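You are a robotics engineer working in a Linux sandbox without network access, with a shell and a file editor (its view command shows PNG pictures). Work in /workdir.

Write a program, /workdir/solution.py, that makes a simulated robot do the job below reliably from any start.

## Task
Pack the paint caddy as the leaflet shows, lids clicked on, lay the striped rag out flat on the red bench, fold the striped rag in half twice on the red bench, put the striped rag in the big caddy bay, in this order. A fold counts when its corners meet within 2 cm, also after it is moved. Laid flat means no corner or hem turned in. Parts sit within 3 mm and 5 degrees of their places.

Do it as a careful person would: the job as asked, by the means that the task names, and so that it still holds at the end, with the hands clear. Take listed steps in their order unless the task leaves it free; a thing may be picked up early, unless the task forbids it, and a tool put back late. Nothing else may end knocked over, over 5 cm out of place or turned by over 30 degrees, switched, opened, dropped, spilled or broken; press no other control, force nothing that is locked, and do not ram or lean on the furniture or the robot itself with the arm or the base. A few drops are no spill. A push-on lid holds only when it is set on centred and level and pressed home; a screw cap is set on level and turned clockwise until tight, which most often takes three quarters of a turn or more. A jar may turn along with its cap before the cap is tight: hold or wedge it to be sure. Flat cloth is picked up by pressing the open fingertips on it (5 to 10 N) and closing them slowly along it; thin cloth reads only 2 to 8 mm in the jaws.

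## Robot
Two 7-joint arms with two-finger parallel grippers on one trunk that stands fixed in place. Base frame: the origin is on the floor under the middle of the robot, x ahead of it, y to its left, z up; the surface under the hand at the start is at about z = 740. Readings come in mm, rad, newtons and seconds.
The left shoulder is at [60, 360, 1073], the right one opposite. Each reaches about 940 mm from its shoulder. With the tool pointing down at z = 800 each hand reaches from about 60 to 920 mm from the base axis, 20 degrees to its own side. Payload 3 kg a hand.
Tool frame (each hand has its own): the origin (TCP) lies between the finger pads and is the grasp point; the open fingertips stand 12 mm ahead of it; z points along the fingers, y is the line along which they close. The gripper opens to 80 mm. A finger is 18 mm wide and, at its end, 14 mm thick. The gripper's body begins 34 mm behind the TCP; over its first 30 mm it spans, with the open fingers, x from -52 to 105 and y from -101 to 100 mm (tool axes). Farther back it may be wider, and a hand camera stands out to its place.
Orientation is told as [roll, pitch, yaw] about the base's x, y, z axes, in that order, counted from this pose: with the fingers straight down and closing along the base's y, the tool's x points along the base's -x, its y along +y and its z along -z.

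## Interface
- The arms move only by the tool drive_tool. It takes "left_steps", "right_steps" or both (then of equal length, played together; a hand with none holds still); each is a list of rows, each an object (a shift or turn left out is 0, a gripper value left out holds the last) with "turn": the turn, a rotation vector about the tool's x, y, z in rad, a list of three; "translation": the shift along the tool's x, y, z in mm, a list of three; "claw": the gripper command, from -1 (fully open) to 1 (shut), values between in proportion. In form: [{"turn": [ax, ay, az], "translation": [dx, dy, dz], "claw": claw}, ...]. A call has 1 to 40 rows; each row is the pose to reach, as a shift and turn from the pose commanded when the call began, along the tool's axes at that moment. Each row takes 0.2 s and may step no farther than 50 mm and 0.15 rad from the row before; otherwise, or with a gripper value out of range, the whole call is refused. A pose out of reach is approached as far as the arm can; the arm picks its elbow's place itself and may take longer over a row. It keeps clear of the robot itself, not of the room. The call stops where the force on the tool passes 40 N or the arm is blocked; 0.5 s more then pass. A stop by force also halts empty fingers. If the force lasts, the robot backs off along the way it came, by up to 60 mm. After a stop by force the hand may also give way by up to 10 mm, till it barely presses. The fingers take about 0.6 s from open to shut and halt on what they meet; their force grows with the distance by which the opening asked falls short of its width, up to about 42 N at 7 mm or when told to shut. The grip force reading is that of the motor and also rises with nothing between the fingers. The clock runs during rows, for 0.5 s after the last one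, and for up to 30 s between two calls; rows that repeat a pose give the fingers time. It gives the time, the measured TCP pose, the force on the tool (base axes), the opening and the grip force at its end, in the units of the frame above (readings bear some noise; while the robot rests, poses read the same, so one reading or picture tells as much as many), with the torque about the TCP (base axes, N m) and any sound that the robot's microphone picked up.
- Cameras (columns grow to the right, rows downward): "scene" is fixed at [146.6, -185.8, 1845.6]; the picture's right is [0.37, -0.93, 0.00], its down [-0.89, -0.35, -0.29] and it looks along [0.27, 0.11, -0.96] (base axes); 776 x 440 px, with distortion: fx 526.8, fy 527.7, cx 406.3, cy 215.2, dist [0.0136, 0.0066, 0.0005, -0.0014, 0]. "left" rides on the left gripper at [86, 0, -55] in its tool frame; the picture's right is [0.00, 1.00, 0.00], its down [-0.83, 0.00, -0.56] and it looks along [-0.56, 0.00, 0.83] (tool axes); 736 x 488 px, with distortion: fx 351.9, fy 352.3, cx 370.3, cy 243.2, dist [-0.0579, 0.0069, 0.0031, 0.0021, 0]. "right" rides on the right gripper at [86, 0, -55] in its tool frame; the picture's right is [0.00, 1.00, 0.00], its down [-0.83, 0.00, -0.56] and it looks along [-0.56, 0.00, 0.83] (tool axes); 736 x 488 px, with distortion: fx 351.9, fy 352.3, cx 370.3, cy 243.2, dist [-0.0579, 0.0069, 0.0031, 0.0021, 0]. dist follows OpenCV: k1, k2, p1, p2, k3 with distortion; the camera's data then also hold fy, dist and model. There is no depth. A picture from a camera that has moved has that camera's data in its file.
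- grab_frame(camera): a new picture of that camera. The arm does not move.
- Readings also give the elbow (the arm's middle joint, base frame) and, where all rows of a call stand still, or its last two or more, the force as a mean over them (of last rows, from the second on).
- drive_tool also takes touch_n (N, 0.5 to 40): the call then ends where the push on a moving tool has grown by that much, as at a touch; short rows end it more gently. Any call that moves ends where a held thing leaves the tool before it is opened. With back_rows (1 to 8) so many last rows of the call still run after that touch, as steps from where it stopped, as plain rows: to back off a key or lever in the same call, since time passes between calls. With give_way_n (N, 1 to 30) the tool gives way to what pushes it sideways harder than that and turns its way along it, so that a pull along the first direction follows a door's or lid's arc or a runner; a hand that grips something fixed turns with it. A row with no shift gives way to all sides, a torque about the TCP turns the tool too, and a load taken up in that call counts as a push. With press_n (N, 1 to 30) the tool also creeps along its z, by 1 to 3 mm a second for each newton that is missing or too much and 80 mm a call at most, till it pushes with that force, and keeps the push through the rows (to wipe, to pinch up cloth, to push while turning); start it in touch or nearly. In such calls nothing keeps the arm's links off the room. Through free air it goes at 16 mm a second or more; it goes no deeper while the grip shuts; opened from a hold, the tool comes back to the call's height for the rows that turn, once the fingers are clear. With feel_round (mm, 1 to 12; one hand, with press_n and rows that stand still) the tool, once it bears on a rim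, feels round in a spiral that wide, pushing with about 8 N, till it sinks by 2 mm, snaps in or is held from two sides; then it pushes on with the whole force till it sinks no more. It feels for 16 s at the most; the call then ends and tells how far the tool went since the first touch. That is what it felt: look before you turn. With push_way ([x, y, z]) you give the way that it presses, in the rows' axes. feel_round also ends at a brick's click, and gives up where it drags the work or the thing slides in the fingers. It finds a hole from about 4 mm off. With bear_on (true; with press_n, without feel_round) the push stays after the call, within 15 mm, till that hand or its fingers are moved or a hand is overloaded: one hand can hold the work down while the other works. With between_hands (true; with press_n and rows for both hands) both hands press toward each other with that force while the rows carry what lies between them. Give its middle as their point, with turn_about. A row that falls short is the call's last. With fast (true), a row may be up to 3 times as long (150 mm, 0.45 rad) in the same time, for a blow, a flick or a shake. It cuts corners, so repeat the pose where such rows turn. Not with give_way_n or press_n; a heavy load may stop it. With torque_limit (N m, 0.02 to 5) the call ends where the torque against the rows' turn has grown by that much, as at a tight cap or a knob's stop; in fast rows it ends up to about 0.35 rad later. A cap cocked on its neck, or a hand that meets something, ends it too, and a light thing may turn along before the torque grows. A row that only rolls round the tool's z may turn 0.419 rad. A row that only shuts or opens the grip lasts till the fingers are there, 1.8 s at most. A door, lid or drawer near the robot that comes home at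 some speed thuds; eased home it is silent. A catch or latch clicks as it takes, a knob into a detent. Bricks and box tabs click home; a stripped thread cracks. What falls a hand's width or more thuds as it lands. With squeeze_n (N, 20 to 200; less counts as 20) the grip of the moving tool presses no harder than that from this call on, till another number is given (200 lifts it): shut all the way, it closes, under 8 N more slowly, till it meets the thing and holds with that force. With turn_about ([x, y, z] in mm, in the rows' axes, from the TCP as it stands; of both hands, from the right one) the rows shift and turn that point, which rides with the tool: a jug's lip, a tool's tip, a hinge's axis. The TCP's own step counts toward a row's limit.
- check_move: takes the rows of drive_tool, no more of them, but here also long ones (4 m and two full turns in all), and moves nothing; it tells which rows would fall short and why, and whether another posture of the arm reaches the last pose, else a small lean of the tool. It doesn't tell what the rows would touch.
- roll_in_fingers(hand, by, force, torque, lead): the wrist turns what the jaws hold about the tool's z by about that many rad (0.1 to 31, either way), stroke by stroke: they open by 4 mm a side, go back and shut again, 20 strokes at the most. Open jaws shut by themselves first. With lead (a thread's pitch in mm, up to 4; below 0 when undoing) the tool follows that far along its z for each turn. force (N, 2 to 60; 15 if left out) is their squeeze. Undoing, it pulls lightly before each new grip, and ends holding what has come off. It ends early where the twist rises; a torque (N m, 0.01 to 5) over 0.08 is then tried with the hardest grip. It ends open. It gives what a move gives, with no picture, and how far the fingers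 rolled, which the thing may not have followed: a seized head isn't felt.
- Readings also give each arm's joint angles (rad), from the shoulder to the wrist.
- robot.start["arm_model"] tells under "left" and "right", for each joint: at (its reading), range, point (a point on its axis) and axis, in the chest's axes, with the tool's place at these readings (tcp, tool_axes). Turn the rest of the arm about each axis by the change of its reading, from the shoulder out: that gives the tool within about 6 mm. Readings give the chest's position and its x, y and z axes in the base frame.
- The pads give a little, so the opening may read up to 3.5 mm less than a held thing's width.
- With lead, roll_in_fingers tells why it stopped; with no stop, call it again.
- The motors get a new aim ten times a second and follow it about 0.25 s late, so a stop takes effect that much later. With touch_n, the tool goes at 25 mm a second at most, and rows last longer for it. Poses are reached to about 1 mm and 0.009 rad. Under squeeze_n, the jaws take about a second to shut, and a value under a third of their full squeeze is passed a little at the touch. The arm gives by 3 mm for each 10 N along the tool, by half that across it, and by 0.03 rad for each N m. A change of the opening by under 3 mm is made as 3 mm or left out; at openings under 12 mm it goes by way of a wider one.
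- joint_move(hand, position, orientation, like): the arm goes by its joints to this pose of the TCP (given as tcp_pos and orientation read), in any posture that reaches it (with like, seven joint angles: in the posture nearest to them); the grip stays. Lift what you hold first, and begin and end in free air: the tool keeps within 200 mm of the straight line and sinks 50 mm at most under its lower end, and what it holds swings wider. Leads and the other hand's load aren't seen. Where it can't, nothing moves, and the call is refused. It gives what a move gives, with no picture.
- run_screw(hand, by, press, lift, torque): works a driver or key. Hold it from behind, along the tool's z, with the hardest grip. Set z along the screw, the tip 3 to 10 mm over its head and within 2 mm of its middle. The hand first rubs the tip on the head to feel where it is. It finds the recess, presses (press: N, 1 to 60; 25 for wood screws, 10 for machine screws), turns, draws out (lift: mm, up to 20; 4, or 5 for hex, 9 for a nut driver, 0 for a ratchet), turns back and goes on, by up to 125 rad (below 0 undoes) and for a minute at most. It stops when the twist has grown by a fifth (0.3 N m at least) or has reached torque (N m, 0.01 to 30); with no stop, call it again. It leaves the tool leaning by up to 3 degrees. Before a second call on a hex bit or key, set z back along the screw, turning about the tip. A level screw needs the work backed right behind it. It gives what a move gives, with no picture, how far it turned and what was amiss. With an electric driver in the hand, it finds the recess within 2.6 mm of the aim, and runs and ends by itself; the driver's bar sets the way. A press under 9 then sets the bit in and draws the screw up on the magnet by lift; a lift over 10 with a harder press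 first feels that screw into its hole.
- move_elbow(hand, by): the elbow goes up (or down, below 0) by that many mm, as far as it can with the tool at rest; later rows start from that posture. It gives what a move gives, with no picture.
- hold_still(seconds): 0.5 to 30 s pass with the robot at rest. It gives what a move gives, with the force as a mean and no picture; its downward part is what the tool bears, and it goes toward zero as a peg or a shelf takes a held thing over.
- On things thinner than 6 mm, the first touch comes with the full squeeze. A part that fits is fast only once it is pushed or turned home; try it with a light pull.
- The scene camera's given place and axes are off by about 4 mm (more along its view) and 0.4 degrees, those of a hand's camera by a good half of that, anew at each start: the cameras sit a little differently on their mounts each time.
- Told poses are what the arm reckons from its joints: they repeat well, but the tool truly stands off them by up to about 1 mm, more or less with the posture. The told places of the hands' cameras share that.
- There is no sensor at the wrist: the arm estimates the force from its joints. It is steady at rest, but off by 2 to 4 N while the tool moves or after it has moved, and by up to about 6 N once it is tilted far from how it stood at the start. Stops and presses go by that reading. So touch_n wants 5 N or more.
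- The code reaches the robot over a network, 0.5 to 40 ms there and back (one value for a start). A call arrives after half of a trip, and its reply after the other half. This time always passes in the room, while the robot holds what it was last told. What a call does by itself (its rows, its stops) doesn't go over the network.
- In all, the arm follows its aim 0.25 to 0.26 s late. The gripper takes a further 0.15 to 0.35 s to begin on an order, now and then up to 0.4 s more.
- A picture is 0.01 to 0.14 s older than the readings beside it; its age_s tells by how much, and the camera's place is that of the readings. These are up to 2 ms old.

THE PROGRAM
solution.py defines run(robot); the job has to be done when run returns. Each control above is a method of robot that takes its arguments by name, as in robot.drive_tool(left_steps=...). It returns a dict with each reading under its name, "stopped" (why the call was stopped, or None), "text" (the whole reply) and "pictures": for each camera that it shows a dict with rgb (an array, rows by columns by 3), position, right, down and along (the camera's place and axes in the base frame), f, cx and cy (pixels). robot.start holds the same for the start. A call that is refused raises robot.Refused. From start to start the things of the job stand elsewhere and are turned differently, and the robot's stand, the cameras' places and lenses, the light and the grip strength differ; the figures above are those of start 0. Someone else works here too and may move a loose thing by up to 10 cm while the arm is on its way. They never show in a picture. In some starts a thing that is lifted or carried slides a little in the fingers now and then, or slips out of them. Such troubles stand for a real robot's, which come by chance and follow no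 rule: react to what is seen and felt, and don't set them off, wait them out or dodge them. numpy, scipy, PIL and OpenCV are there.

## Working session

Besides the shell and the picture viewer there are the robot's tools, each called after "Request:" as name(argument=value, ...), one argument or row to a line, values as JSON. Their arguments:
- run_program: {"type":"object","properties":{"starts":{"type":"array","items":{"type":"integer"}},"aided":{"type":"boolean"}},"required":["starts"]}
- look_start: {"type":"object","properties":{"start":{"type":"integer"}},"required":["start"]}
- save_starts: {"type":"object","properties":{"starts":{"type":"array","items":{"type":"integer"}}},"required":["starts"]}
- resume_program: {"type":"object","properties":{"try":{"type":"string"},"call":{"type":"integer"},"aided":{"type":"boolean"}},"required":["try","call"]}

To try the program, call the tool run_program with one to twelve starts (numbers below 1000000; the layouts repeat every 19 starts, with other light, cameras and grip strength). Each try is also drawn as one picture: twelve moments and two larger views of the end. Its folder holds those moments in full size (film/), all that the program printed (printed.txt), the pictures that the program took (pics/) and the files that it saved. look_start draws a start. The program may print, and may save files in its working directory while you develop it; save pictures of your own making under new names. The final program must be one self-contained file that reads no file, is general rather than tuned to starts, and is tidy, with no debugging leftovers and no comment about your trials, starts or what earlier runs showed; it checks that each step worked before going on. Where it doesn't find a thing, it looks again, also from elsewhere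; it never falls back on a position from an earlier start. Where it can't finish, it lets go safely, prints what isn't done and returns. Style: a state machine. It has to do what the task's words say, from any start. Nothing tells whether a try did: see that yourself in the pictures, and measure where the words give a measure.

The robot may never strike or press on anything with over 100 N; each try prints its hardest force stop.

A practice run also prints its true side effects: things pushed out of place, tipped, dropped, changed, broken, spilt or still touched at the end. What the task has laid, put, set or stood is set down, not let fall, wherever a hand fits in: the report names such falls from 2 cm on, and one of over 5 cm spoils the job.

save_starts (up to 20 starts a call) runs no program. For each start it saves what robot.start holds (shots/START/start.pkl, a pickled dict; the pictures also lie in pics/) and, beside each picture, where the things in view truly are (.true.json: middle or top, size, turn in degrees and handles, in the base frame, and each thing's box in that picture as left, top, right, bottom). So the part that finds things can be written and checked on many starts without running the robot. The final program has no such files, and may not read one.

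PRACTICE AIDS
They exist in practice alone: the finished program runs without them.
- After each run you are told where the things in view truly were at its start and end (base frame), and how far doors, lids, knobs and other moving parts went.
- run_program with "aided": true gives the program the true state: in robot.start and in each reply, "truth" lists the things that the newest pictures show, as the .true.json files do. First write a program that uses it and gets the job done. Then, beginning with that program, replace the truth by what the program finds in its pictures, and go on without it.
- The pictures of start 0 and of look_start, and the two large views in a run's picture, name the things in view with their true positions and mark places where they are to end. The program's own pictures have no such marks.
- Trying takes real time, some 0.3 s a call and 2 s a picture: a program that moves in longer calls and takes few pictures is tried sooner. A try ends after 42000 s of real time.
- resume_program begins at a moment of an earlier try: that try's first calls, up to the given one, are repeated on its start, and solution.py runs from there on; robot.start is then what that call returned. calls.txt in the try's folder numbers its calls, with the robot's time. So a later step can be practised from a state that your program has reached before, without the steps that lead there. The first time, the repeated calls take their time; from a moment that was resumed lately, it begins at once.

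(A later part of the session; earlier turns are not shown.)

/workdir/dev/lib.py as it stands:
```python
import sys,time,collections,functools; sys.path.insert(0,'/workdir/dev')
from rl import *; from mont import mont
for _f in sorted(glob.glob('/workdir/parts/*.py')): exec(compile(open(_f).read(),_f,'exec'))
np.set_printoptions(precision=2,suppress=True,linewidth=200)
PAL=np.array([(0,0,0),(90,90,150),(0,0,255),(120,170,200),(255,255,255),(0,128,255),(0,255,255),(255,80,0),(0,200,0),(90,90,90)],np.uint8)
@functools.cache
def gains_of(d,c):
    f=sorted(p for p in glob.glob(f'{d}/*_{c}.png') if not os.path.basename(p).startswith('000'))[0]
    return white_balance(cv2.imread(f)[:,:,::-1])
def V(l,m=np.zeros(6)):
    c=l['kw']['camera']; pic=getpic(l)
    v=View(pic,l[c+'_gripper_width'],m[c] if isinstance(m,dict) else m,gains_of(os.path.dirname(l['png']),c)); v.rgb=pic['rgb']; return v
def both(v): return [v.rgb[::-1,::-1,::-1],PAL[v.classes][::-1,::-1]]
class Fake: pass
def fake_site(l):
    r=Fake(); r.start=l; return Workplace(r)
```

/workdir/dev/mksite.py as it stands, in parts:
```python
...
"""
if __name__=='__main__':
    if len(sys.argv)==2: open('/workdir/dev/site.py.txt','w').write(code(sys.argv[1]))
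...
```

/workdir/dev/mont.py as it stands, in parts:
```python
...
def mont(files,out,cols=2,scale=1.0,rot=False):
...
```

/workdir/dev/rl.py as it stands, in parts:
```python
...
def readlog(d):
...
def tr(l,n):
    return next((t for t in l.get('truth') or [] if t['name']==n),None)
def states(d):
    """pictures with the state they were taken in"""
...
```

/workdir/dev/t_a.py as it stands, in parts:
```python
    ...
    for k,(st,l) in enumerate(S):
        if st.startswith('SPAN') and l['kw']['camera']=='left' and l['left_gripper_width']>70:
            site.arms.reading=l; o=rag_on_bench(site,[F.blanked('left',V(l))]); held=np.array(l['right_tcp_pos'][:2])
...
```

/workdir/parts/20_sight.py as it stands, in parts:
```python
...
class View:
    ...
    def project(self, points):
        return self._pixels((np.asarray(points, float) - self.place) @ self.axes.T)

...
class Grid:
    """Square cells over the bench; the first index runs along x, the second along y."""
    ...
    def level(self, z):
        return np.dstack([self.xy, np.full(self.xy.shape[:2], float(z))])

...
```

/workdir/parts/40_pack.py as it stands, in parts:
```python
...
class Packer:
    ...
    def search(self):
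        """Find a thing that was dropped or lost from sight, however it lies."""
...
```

View /workdir/view/o.png

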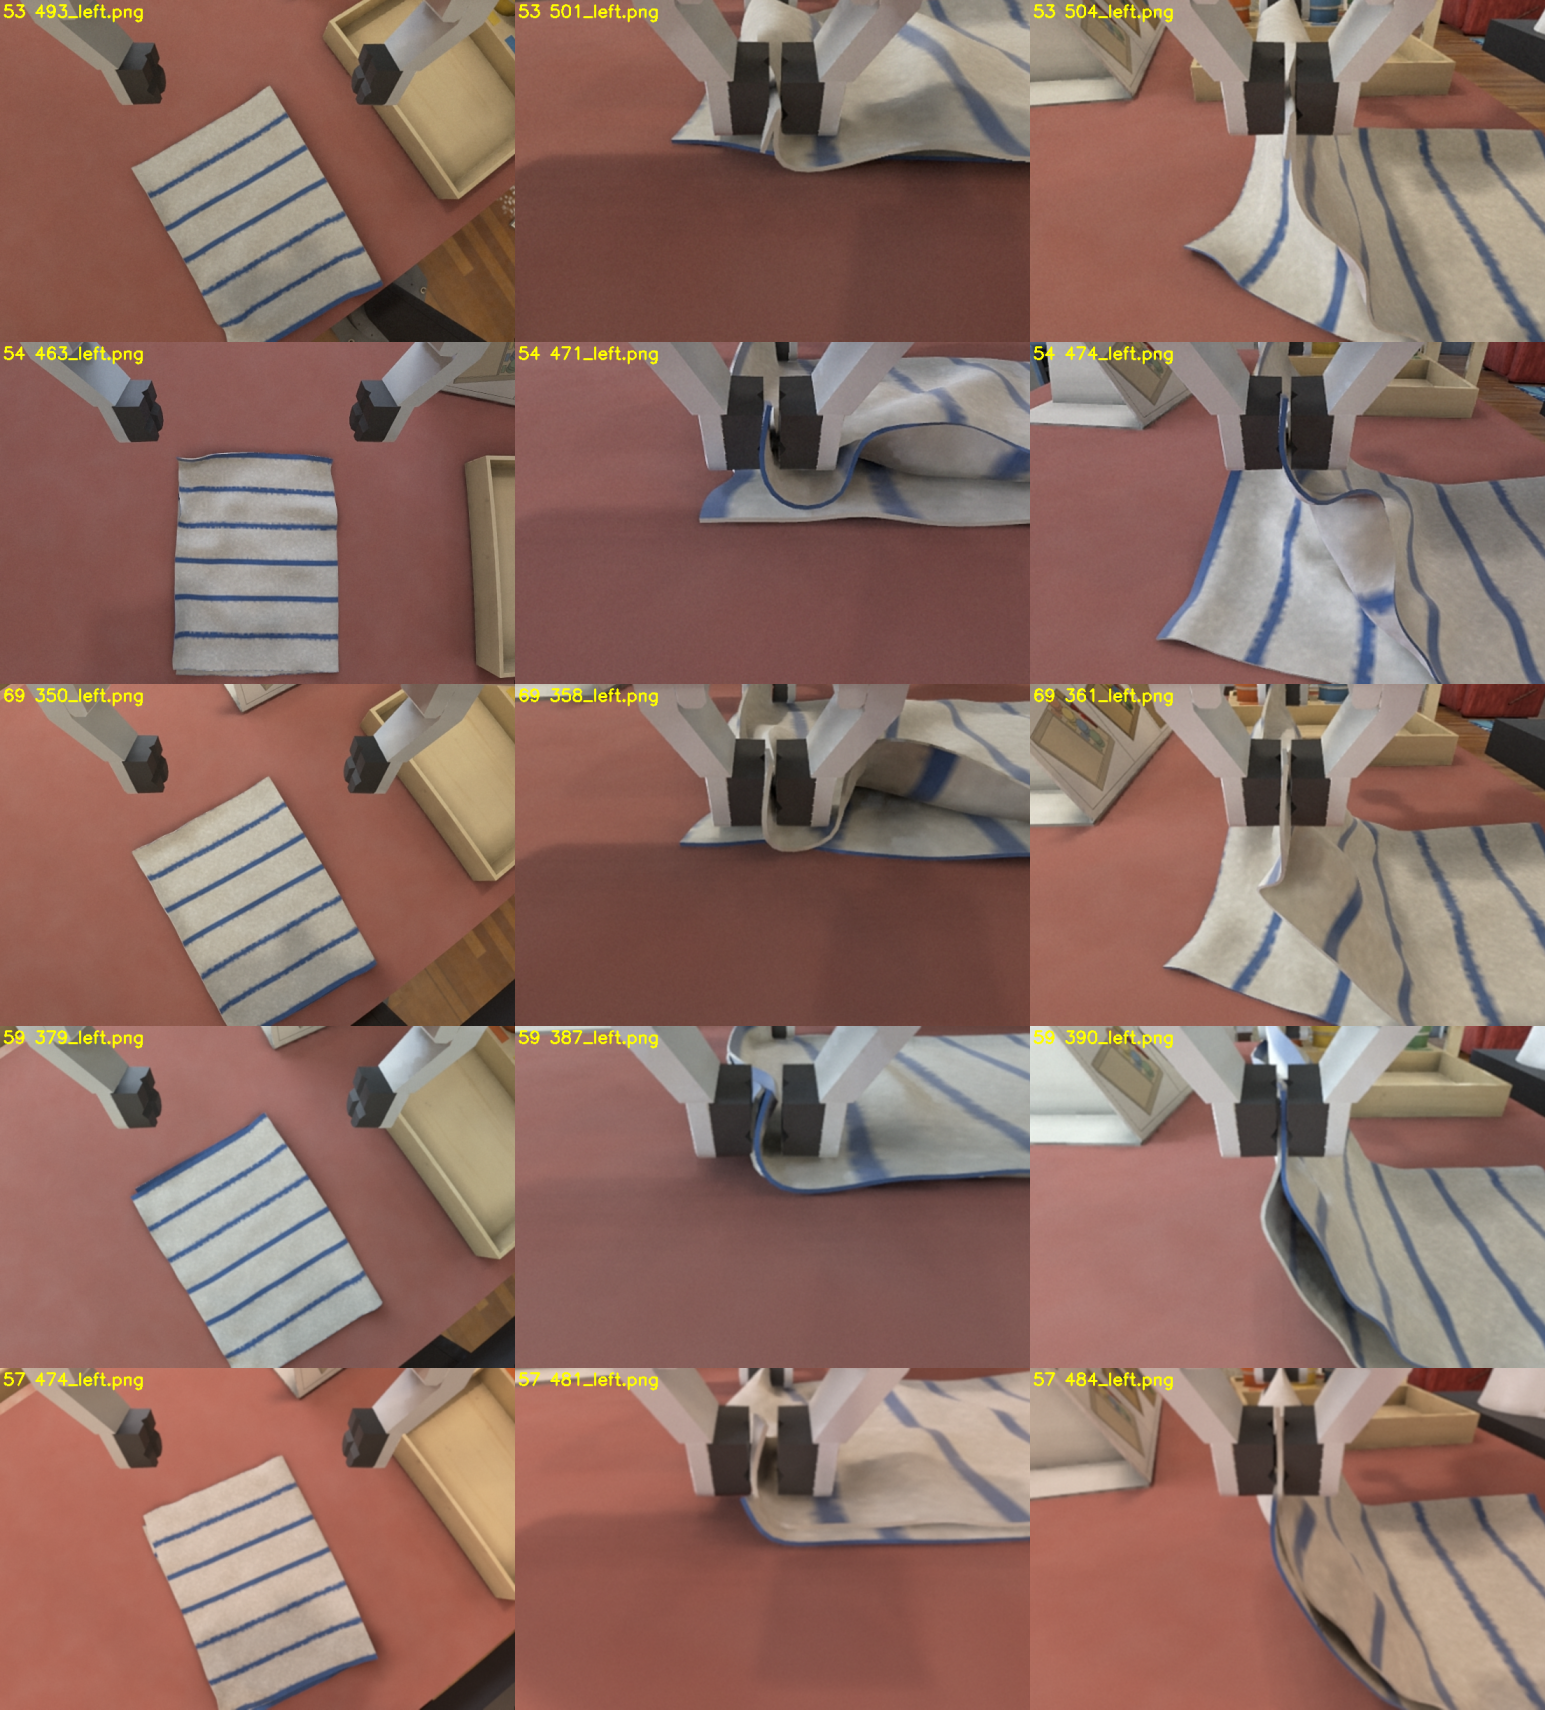

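```bash
cd /workdir; cat > dev/t_z.py <<'E'
from rl import *
import re
for s in (53,54,57,59,60,64,69,70,75):
    d=f'/workdir/runs/031_start{s}'
    st={}; cur=''
    for line in open(d+'/printed.txt'):
        if line.startswith('=='): cur=line[3:].split()[0]
        m=re.match(r'\s+#(\d+) ',line)
        if m: st[int(m.group(1))]=cur
    L=readlog(d); seen=set()
    for a,l in zip(L,L[1:]):
        if a['kw'].get('press_n')==8 and l['kw'].get('press_n')==8 and st[a['n']] in('FOLD_ONCE','FOLD_TWICE','STOW_RAG') and st[a['n']] not in seen:
            seen.add(st[a['n']]); out=[]
            for h in ('left','right'):
                if h+'_steps' in a['kw']:
                    p=abs(a[h+'_orientation'][1]); yaw=a[h+'_orientation'][2]
                    c=lambda r: r[h+'_tcp_pos'][2]-740-12*np.cos(p)-9*np.sin(p)
                    M=np.array(a[h+'_moment']); mx=M[0]*np.cos(yaw)+M[1]*np.sin(yaw); my=-M[0]*np.sin(yaw)+M[1]*np.cos(yaw)
                    out.append(f"{h[0]} lean {p:.2f} roll {a[h+'_orientation'][0]:+.3f} z {c(a):.1f}->{c(l):.1f} F {a[h+'_contact_force'][2]} Mx {mx:+.2f} My {my:+.2f} w {l[h+'_gripper_width']}")
            print(s,st[a['n']][:7],' | '.join(out))
E
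cd dev; python3 t_z.py | sort -k2,2 -s
```

```text
53 FOLD_ON l lean 0.20 roll -0.002 z 1.4->1.3 F 3.8 Mx -0.18 My +0.18 w 3.6 | r lean 0.27 roll +0.007 z 2.2->2.4 F 10.9 Mx +0.38 My +0.21 w 4.0
54 FOLD_ON l lean 0.10 roll -0.005 z 2.1->2.6 F 7.3 Mx -0.49 My +0.09 w 8.3 | r lean 0.27 roll +0.010 z 1.3->1.5 F 8.0 Mx +0.17 My +0.25 w 2.9
57 FOLD_ON l lean 0.19 roll -0.007 z 1.9->2.2 F 9.7 Mx +0.03 My +0.35 w 6.2 | r lean 0.27 roll +0.000 z 1.5->1.6 F 6.4 Mx +0.08 My +0.17 w 4.7
59 FOLD_ON l lean 0.20 roll -0.003 z 1.9->2.0 F 9.3 Mx -0.14 My -0.00 w 2.4 | r lean 0.27 roll +0.005 z 1.1->1.4 F 6.2 Mx +0.52 My +0.00 w 5.7
60 FOLD_ON l lean 0.26 roll -0.004 z 2.6->2.9 F 8.2 Mx -0.37 My +0.27 w 2.4 | r lean 0.27 roll +0.009 z 1.2->1.4 F 6.1 Mx +0.26 My -0.01 w 2.4
64 FOLD_ON l lean 0.20 roll -0.002 z 1.9->2.2 F 5.1 Mx +0.15 My -0.03 w 4.8 | r lean 0.26 roll +0.010 z 1.7->2.1 F 10.1 Mx +0.09 My +0.15 w 2.5
69 FOLD_ON l lean 0.19 roll -0.004 z 1.2->1.4 F 6.8 Mx -0.44 My +0.00 w 3.6 | r lean 0.27 roll -0.004 z 1.7->1.6 F 4.1 Mx +0.15 My -0.23 w 2.3
70 FOLD_ON l lean 0.20 roll -0.005 z 2.1->2.7 F 8.4 Mx -0.24 My -0.05 w 2.1 | r lean 0.27 roll +0.009 z 1.5->1.8 F 8.8 Mx +0.23 My +0.17 w 8.8
75 FOLD_ON l lean 0.27 roll -0.002 z 2.6->4.8 F 6.5 Mx -0.05 My -0.04 w 3.4 | r lean 0.27 roll +0.005 z 3.8->4.1 F 5.5 Mx +0.14 My +0.01 w 2.7
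53 FOLD_TW l lean 0.26 roll -0.007 z 2.3->2.8 F 7.0 Mx -0.05 My +0.20 w 3.1 | r lean 0.27 roll -0.002 z 3.4->3.6 F 7.4 Mx +0.27 My -0.11 w 3.9
54 FOLD_TW l lean 0.27 roll -0.009 z 2.2->3.7 F 5.9 Mx -0.35 My +0.05 w 11.5 | r lean 0.27 roll +0.005 z 1.9->2.6 F 8.0 Mx +0.16 My -0.01 w 11.5
57 FOLD_TW l lean 0.26 roll -0.008 z 2.8->4.9 F 7.9 Mx +0.26 My +0.24 w 7.4 | r lean 0.27 roll -0.005 z 2.4->2.1 F 2.8 Mx +0.03 My -0.15 w 3.7
59 FOLD_TW l lean 0.26 roll -0.005 z 2.5->2.9 F 8.0 Mx -0.24 My -0.17 w 7.8 | r lean 0.27 roll +0.000 z 4.2->2.5 F 5.2 Mx +0.14 My -0.44 w 4.8
60 FOLD_TW l lean 0.27 roll -0.011 z 2.6->3.1 F 8.0 Mx +0.08 My -0.06 w 5.1 | r lean 0.27 roll -0.005 z 2.6->2.3 F 4.3 Mx +0.16 My -0.09 w 4.5
64 FOLD_TW l lean 0.27 roll -0.008 z 1.5->1.6 F 9.2 Mx -0.31 My +0.23 w 2.8 | r lean 0.27 roll +0.003 z 2.1->2.3 F 6.0 Mx +0.21 My +0.01 w 4.2
69 FOLD_TW l lean 0.27 roll +0.004 z 3.0->2.7 F 4.3 Mx -0.10 My -0.03 w 3.0 | r lean 0.27 roll +0.005 z 2.3->2.5 F 7.2 Mx +0.12 My +0.19 w 4.6
70 FOLD_TW l lean 0.27 roll -0.005 z 2.8->2.8 F 7.7 Mx -0.20 My +0.14 w 0.0 | r lean 0.35 roll +0.004 z 1.3->1.7 F 4.8 Mx +0.37 My +0.14 w 4.6
75 FOLD_TW l lean 0.27 roll -0.005 z 2.0->2.1 F 9.2 Mx -0.36 My -0.02 w 3.4 | r lean 0.27 roll +0.003 z 2.9->2.9 F 5.2 Mx +0.01 My -0.09 w 3.0
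57 STOW_RA r lean 0.00 roll +0.005 z 3.6->3.7 F 5.3 Mx +0.31 My +0.14 w 5.0
59 STOW_RA r lean 0.00 roll +0.007 z 3.0->3.5 F 6.5 Mx +0.35 My -0.25 w 9.3
60 STOW_RA r lean 0.00 roll +0.002 z 5.7->6.2 F 3.8 Mx +0.25 My +0.03 w 6.6
64 STOW_RA r lean 0.00 roll +0.007 z 4.6->4.8 F 7.2 Mx +0.31 My -0.09 w 3.1
```

```bash
cd /workdir; cat dev/v_spread.py; for s in 53 54 57 59 60 63 64 67 69 70 74 75; do echo "#### $s"; grep -E "^(==|RAG)" runs/031_start$s/printed.txt | awk '/==/{f=0} /SPREAD/{f=1;n++} f&&n<3' | grep -v "== \|over" | sed -e 's/, /,/g' | cut -c1-150 | head -6; done
```

```text
from lib import *
import sys
ims=[]
for d in sorted(glob.glob(f'/workdir/runs/{sys.argv[1]}_start*')):
    S=states(d)
    for i,(s,l) in enumerate(S):
        if s.startswith('READ_RAG') and S[i-1][0].startswith('SPREAD'):
            t=tr(l,'striped rag'); v=V(l)
            c=np.array(t['own_corners'],float)
            g=Grid(np.array(t['centre'][:2]),290,1.5)
            cells=g.level(743)
            px=v.project(cells.reshape(-1,3)).reshape(cells.shape[:2]+(2,)).astype(np.float32)
            im=cv2.remap(v.rgb[:,:,::-1].copy(),px[...,0],px[...,1],cv2.INTER_LINEAR)
            for k,q in enumerate(c):
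                ij=((q[:2]-g.origin)/g.cell).astype(int); cv2.circle(im,(int(ij[1]),int(ij[0])),4,(0,255,0),1)
            p=S[i-1][1]
            for h in HANDS:
                ij=((np.array(p[h+'_tcp_pos'][:2])-g.origin)/g.cell).astype(int); cv2.drawMarker(im,(int(ij[1]),int(ij[0])),(0,255,255),0,10,1)
            im=im[::-1,::-1].copy()
            cv2.putText(im,f"{d[-2:]} #{l['n']} {t['lies_open']} z{[int(z-740) for z in c[:,2]]}",(4,14),0,0.5,(255,255,255),1)
            ims.append(im)
print(len(ims))
for k in range(0,len(ims),15): mont(ims[k:k+15],f'/workdir/view/sp{k//15}.png',5,1.0)
#### 53
RAG lifted 199 [[0,208,300],[1,216,36],[-31,-203,31],[-2,-208,288]] 0.14 309.0 w [2.1,2.9] # 388
RAG taut 15 [[0,216,301],[8,218,36],[-10,-210,25],[-2,-217,287]] 0.11 307.0 w [2.1,2.9] # 392
RAG gone [[463,474,7],[749,452,6],[709,20,1],[430,46,1]] 0.98 15.0 w [40.1,39.9] # 399
#### 54
RAG lifted 185 [[9,-200,281],[-8,-222,44],[10,205,27],[1,199,289]] 0.14 302.0 w [2.9,2.2] # 341
RAG taut 26 [[3,-209,274],[-15,-217,36],[9,210,29],[2,212,289]] 0.11 302.0 w [2.9,1.8] # 345
RAG gone [[667,-80,1],[415,-77,6],[408,350,1],[694,346,1]] 0.96 28.0 w [40.0,40.0] # 352
#### 57
RAG lifted 194 [[17,212,26],[0,203,290],[-4,-204,286],[14,-210,20]] 0.15 304.0 w [2.5,11.5] # 371
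RAG taut 10 [[8,214,24],[0,209,290],[-4,-211,286],[-1,-210,20]] 0.09 303.0 w [2.5,11.5] # 375
RAG gone [[423,449,4],[701,411,16],[665,-9,13],[379,26,1]] 0.98 16.0 w [39.7,40.6] # 382
#### 59
RAG lifted 194 [[-4,-192,259],[3,-224,51],[10,200,25],[0,203,289]] 0.13 303.0 w [2.4,1.5] # 286
RAG taut 8 [[-6,-194,258],[3,-218,48],[0,200,25],[0,208,289]] 0.11 303.0 w [2.4,1.5] # 290
RAG gone [[666,41,2],[382,66,8],[405,489,5],[682,471,17]] 0.98 17.0 w [40.2,40.5] # 297
#### 60
RAG lifted 193 [[-11,206,37],[9,196,286],[18,-203,269],[-9,-220,69]] 0.13 299.0 w [2.4,2.7] # 267
RAG taut 18 [[-7,201,39],[11,204,287],[-2,-208,260],[-7,-221,69]] 0.1 299.0 w [2.4,2.7] # 271
RAG gone [[447,383,1],[716,357,9],[633,-36,2],[434,-40,1]] 0.89 22.0 w [40.5,39.6] # 278
#### 63
RAG lifted 116 [[-46,165,68],[-1,-99,59],[5,-118,422],[7,108,427]] 0.1 449.0 w [2.6,3.2] # 378
RAG taut 28 [[-34,182,66],[0,-92,49],[7,-127,418],[8,123,427]] 0.08 449.0 w [2.6,2.9] # 382
RAG gone [[813,364,1],[731,99,4],[405,299,41],[543,480,2]] 0.84 41.0 w [39.7,40.0] # 389
#### 64
RAG lifted 182 [[1,-168,289],[7,-195,30],[-8,203,22],[1,193,288]] 0.14 308.0 w [3.1,5.0] # 269
RAG taut 16 [[1,-178,289],[10,-211,30],[4,201,20],[2,202,287]] 0.08 308.0 w [3.1,5.0] # 273
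RAG gone [[683,22,1],[398,4,13],[438,427,1],[720,391,1]] 0.93 23.0 w [40.0,39.8] # 280
#### 67
RAG lifted 191 [[-11,190,24],[1,206,294],[21,-167,301],[15,-207,112]] 0.16 301.0 w [3.2,2.9] # 314
RAG taut 16 [[-2,182,28],[1,215,294],[20,-183,309],[16,-213,115]] 0.16 309.0 w [3.2,2.9] # 318
RAG gone [[425,431,1],[708,415,5],[679,-4,8],[458,9,1]] 0.88 26.0 w [40.0,40.0] # 325
#### 69
RAG lifted 198 [[2,215,19],[8,213,277],[-1,-214,292],[20,-209,26]] 0.11 306.0 w [2.0,2.3] # 251
RAG taut 6 [[-9,214,19],[8,217,278],[-2,-217,292],[5,-209,26]] 0.08 306.0 w [2.0,2.3] # 255
RAG gone [[416,396,1],[699,368,1],[647,-62,1],[379,-27,1]] 0.95 16.0 w [40.3,40.3] # 262
#### 70
RAG lifted 183 [[6,-194,290],[-28,27,153],[3,238,45],[0,195,290]] 0.14 308.0 w [2.9,2.3] # 305
RAG taut 25 [[6,-208,289],[-17,20,160],[24,194,38],[1,208,290]] 0.13 308.0 w [2.9,2.3] # 309
RAG gone [[468,71,15],[532,290,1],[720,476,13],[459,484,1]] 0.43 31.0 w [39.9,40.3] # 316
RAG lifted 191 [[2,-210,293],[-4,-199,65],[-4,216,35],[1,202,292]] 0.14 312.0 w [2.3,2.9] # 360
RAG taut 19 [[1,-217,297],[-1,-200,55],[-3,218,33],[1,211,293]] 0.11 307.0 w [2.3,2.9] # 364
RAG gone [[451,84,26],[654,100,1],[727,485,1],[475,508,17]] 0.89 26.0 w [40.3,39.9] # 371
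#### 74
RAG lifted 184 [[7,-198,292],[-23,12,133],[57,212,86],[0,196,286]] 0.14 307.0 w [2.4,2.4] # 381
RAG taut 26 [[7,-212,292],[-21,3,136],[-10,206,89],[1,210,285]] 0.13 307.0 w [2.4,2.4] # 385
RAG gone [[442,29,1],[575,232,1],[673,461,1],[473,432,1]] 0.42 27.0 w [40.2,40.5] # 392
#### 75
RAG lifted 114 [[-1,-107,429],[0,117,449],[17,99,21],[-44,-98,77]] 0.1 449.0 w [2.9,2.5] # 300
RAG taut 22 [[-1,-117,430],[0,127,449],[15,100,22],[-32,-132,77]] 0.09 449.0 w [2.9,2.5] # 304
RAG gone [[557,92,50],[724,231,24],[531,522,1],[356,307,1]] 0.69 54.0 w [39.9,39.6] # 311
```

```bash
cd /workdir/dev; python3 v_spread.py 031
```

```text
17
```

View /workdir/view/sp0.png

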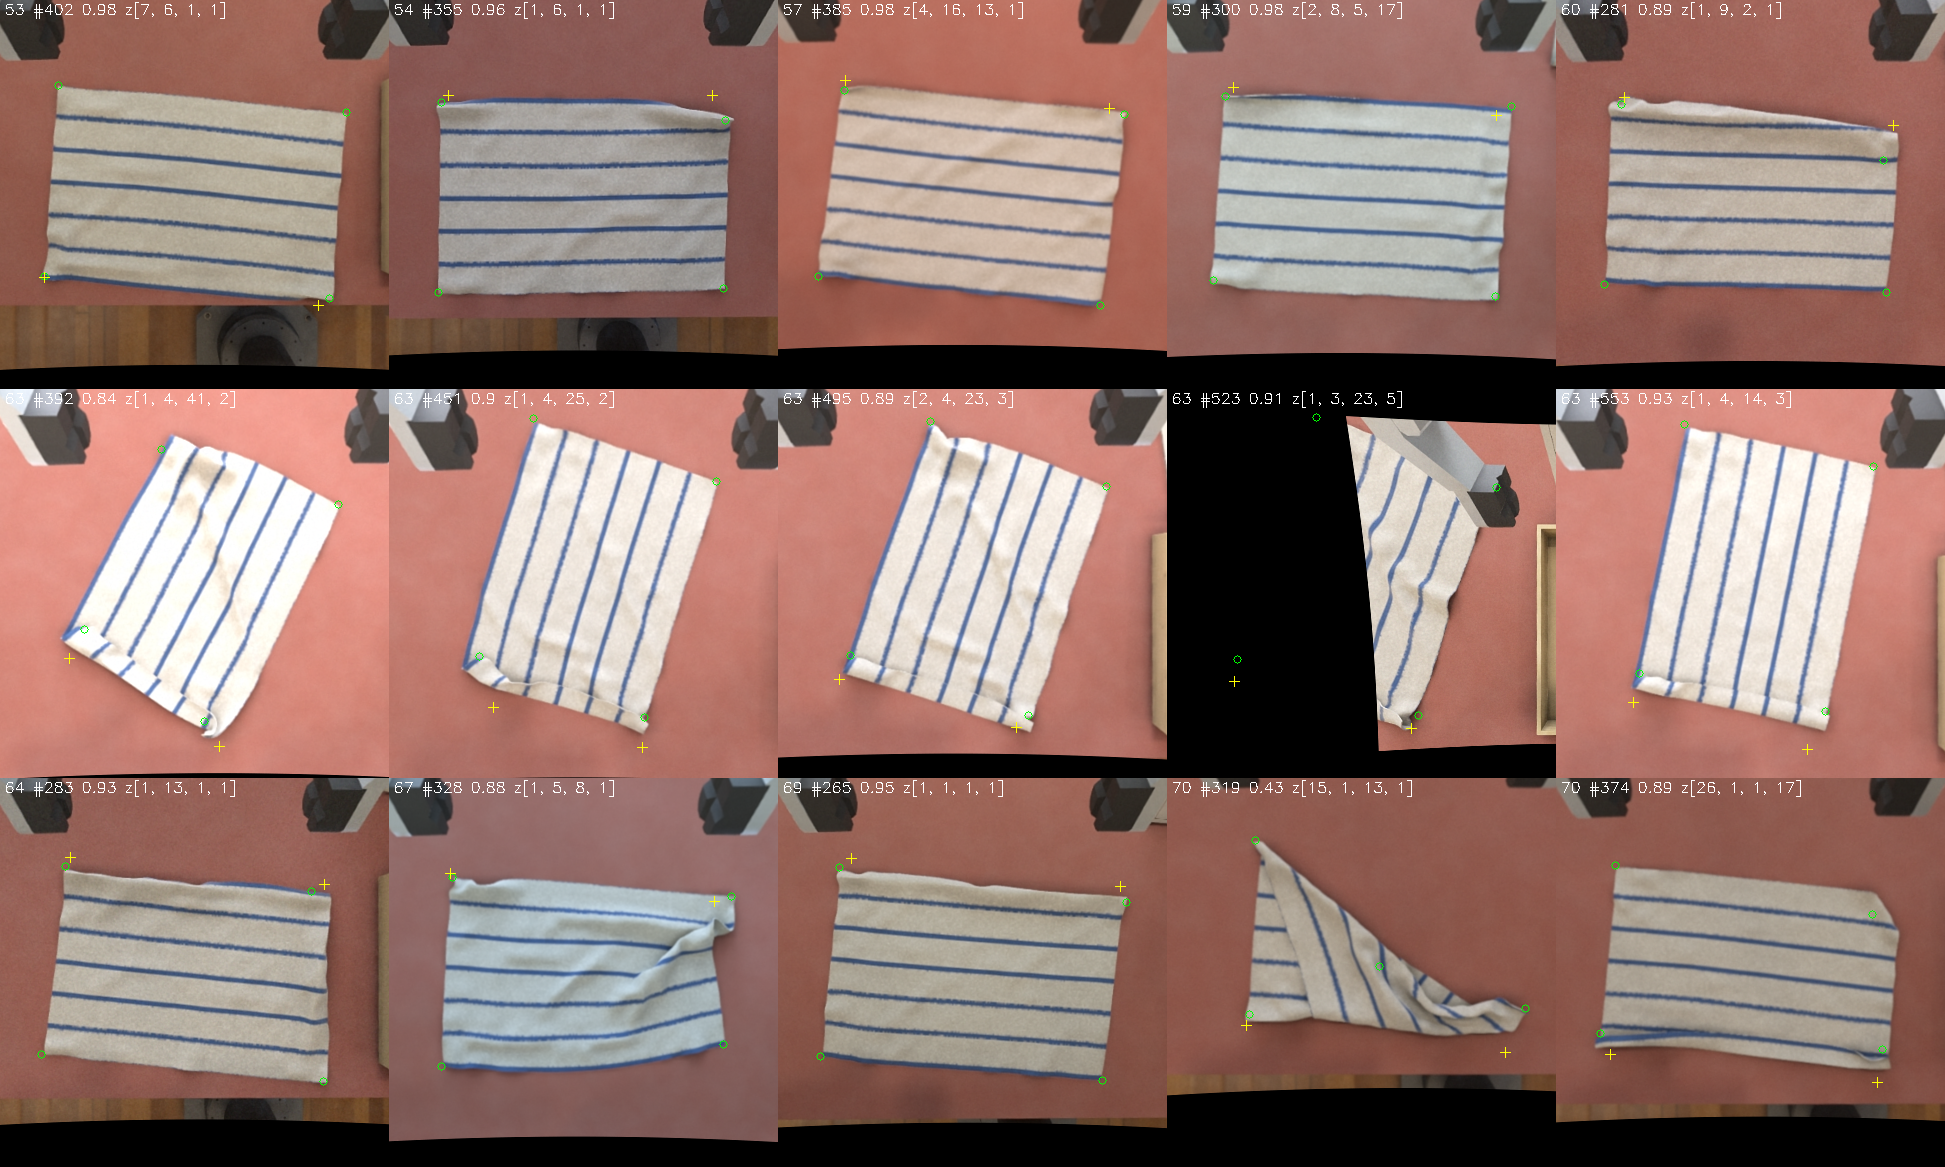

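```bash
cd /workdir; awk '/READ_RAG/{f=1} f' runs/031_start69/printed.txt | awk '/TURN_RAG/{n++} n<2' | python3 -c "
import sys,re
pt=None; out=''
for l in sys.stdin:
    if l.startswith('=='): out+='\n'+l.strip()+': '
    m=re.match(r'\s+#(\d+) t=([\d.]+) r=([\d.]+) (\w+)',l)
    if m:
        t=float(m[2]); o=re.search(r\"\{'(\w)\",l)
        out+=f'{m[4]}{o[1] if o else \"\"} {t-(pt or t):.1f}/{float(m[3]):.0f}, '; pt=t
print(out)"; grep -E "^==" runs/031_start69/printed.txt | head -45 | awk '{printf "%s %s; ", $2, $NF}'; awk '/READ_RAG/{exit} {print}' runs/031_start69/printed.txt | grep -c pic;  awk '/READ_RAG/{exit} {print}' runs/031_start69/printed.txt | grep " t=" | sed -E 's/.* t=([0-9.]+) r=([0-9.]+).*/\1 \2/' | awk '{s+=$2;t=$1} END{print t,s}'
```

```text
== READ_RAG  995: L11 0.0/10, L8 2.6/7, L6 2.0/6, 
== HANG_RAG  1026: L9 2.7/7, L4 1.3/6, L2t 1.4/17, L3p 1.2/16, L11p 4.3/49, L17 5.3/47, L28 6.2/52, R11 3.5/27, 
== SPAN_RAG  1256: R11 3.7/29, R3 1.2/13, R2t 1.4/17, R3p 1.1/13, R11p 8.0/83, L13 5.2/60, L16 3.9/48, L1 1.3/13, L7 1.9/29, L11 2.9/47, L18 4.4/60, L3 1.1/12, L2t 1.5/15, L3p 1.1/12, L11p 8.7/67, 
== SPREAD_RAG  1796: L17 7.6/43, L1 0.9/4, L13t 2.3/13, L1 0.7/4, L17 4.1/43, L1 1.3/16, L8 2.1/7, 
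== READ_RAG  1948: L15 3.7/12, 
== SMOOTH_RAG  1961: L10 2.7/8, L12 3.0/12, L3p 1.1/10, L3 1.2/6, 
== READ_RAG  1999: L11 3.5/9, 
== FOLD_ONCE  2009: L15 4.5/12, L14 3.5/9, L7 2.5/8, L2t 1.4/10, L3p 1.2/15, L11p 9.3/126, L9 2.5/32, L1 0.9/10, L13t 2.0/23, L1 0.9/9, L21 5.2/77, L10 2.8/39, L1 1.3/12, L8 2.1/13, L17 4.1/18, L3p 1.1/12, L5 1.6/19, L19 4.5/13, R0h 3.6/10, 
== READ_RAG  2509: L15 3.5/9, L6 2.1/6, L11 3.0/8, 
== FOLD_TWICE  2538: L15 3.9/11, L3 1.2/4, L7 1.9/5, L2t 1.4/12, L3p 1.2/12, L11p 9.7/118, L7 2.1/27, L1 0.7/9, L13t 2.1/21, L1 0.9/10, L9 2.4/38, L7 3.7/46, L1 1.2/12, L8 2.2/16, L17 4.0/21, L3p 1.2/14, L5 1.5/11, L8 2.3/5, L0h 4.2/10, R0h 2.4/7, 
== READ_RAG  2981: L16 3.7/10, 
== STOW_RAG  2992: 
== TURN_RAG  2992: L6 2.0/6, L3t 2.1/14, L3p 1.1/15, L18p 4.2/67, L6 1.7/14, 
== READ_RAG  3107: L14 3.4/9, L6 2.0/5, 
== STOW_RAG  3125: 
SURVEY 0; CHOOSE 89; PICK 89; SEAT_POT 114; CHOOSE 146; PICK 146; SEAT_POT 165; CHOOSE 201; PICK 201; SET_DOWN 223; RECOVER 252; SET_DOWN 256; PICK 285; SEAT_POT 310; CHOOSE 347; PICK 347; SET_DOWN 371; RECOVER 394; SET_DOWN 399; PICK 423; SEAT_POT 445; CHOOSE 475; PICK 475; FIT_LID 496; CHOOSE 530; PICK 530; FIT_LID 552; CHOOSE 598; PICK 598; FIT_LID 620; CHOOSE 679; PICK 679; SET_DOWN 700; PICK 731; FIT_LID 753; CHOOSE 793; SEARCH 793; PICK 837; LAY_BRUSH 862; TRIM_BRUSH 919; CHOOSE 989; CHECK_CADDY 989; READ_RAG 995; HANG_RAG 1026; SPAN_RAG 1256; 66
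276.6 857.1
```

```bash
cd /workdir
cat > dev/v_span.py <<'E'
from lib import *
import sys
def top(l,mid,txt,half=290,cell=1.8):
    t=tr(l,'striped rag'); v=V(l); c=np.array(t['own_corners'],float)
    g=Grid(np.array(mid[:2]),half,cell); cells=g.level(745)
    px=v.project(cells.reshape(-1,3)).reshape(cells.shape[:2]+(2,)).astype(np.float32)
    im=cv2.remap(v.rgb[:,:,::-1].copy(),px[...,0],px[...,1],cv2.INTER_LINEAR)[::-1,::-1].copy(); n=len(im)
    for k,q in enumerate(c):
        ij=n-((q[:2]-g.origin)/g.cell).astype(int); cv2.circle(im,(int(ij[1]),int(ij[0])),3,(0,255,0),1); cv2.putText(im,str(k),(int(ij[1])+4,int(ij[0])),0,0.45,(0,255,0),1)
    cv2.putText(im,txt,(4,14),0,0.5,(0,255,255),1)
    return im
if __name__=='__main__':
  ims=[]
  for d in sorted(glob.glob(f'/workdir/runs/{sys.argv[1]}_start*')):
    S=states(d)
    for i,(s,l) in enumerate(S):
        if s.startswith('SPAN') and S[i-1][0].startswith('HANG'):
            ims.append(top(S[i-1][1],tr(S[i-1][1],'striped rag')['centre'],f"{d[-2:]} #{l['n']}"))
            cr=[m for a,m in S[i:] if a==s and m['kw']['camera']=='left' and m['left_gripper_width']>70]
            nx=next((a for a,m in S[i:] if a!=s),'')
            ims.append(top(cr[0],tr(cr[0],'striped rag')['centre'],nx[:6]) if cr else ims[-1]*0)
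  print(len(ims))
  for k in range(0,len(ims),36): mont(ims[k:k+36],f'/workdir/view/sp{k//36}.png',6,1.0)
E
cd dev; python3 v_span.py 031
```

```text
36
```

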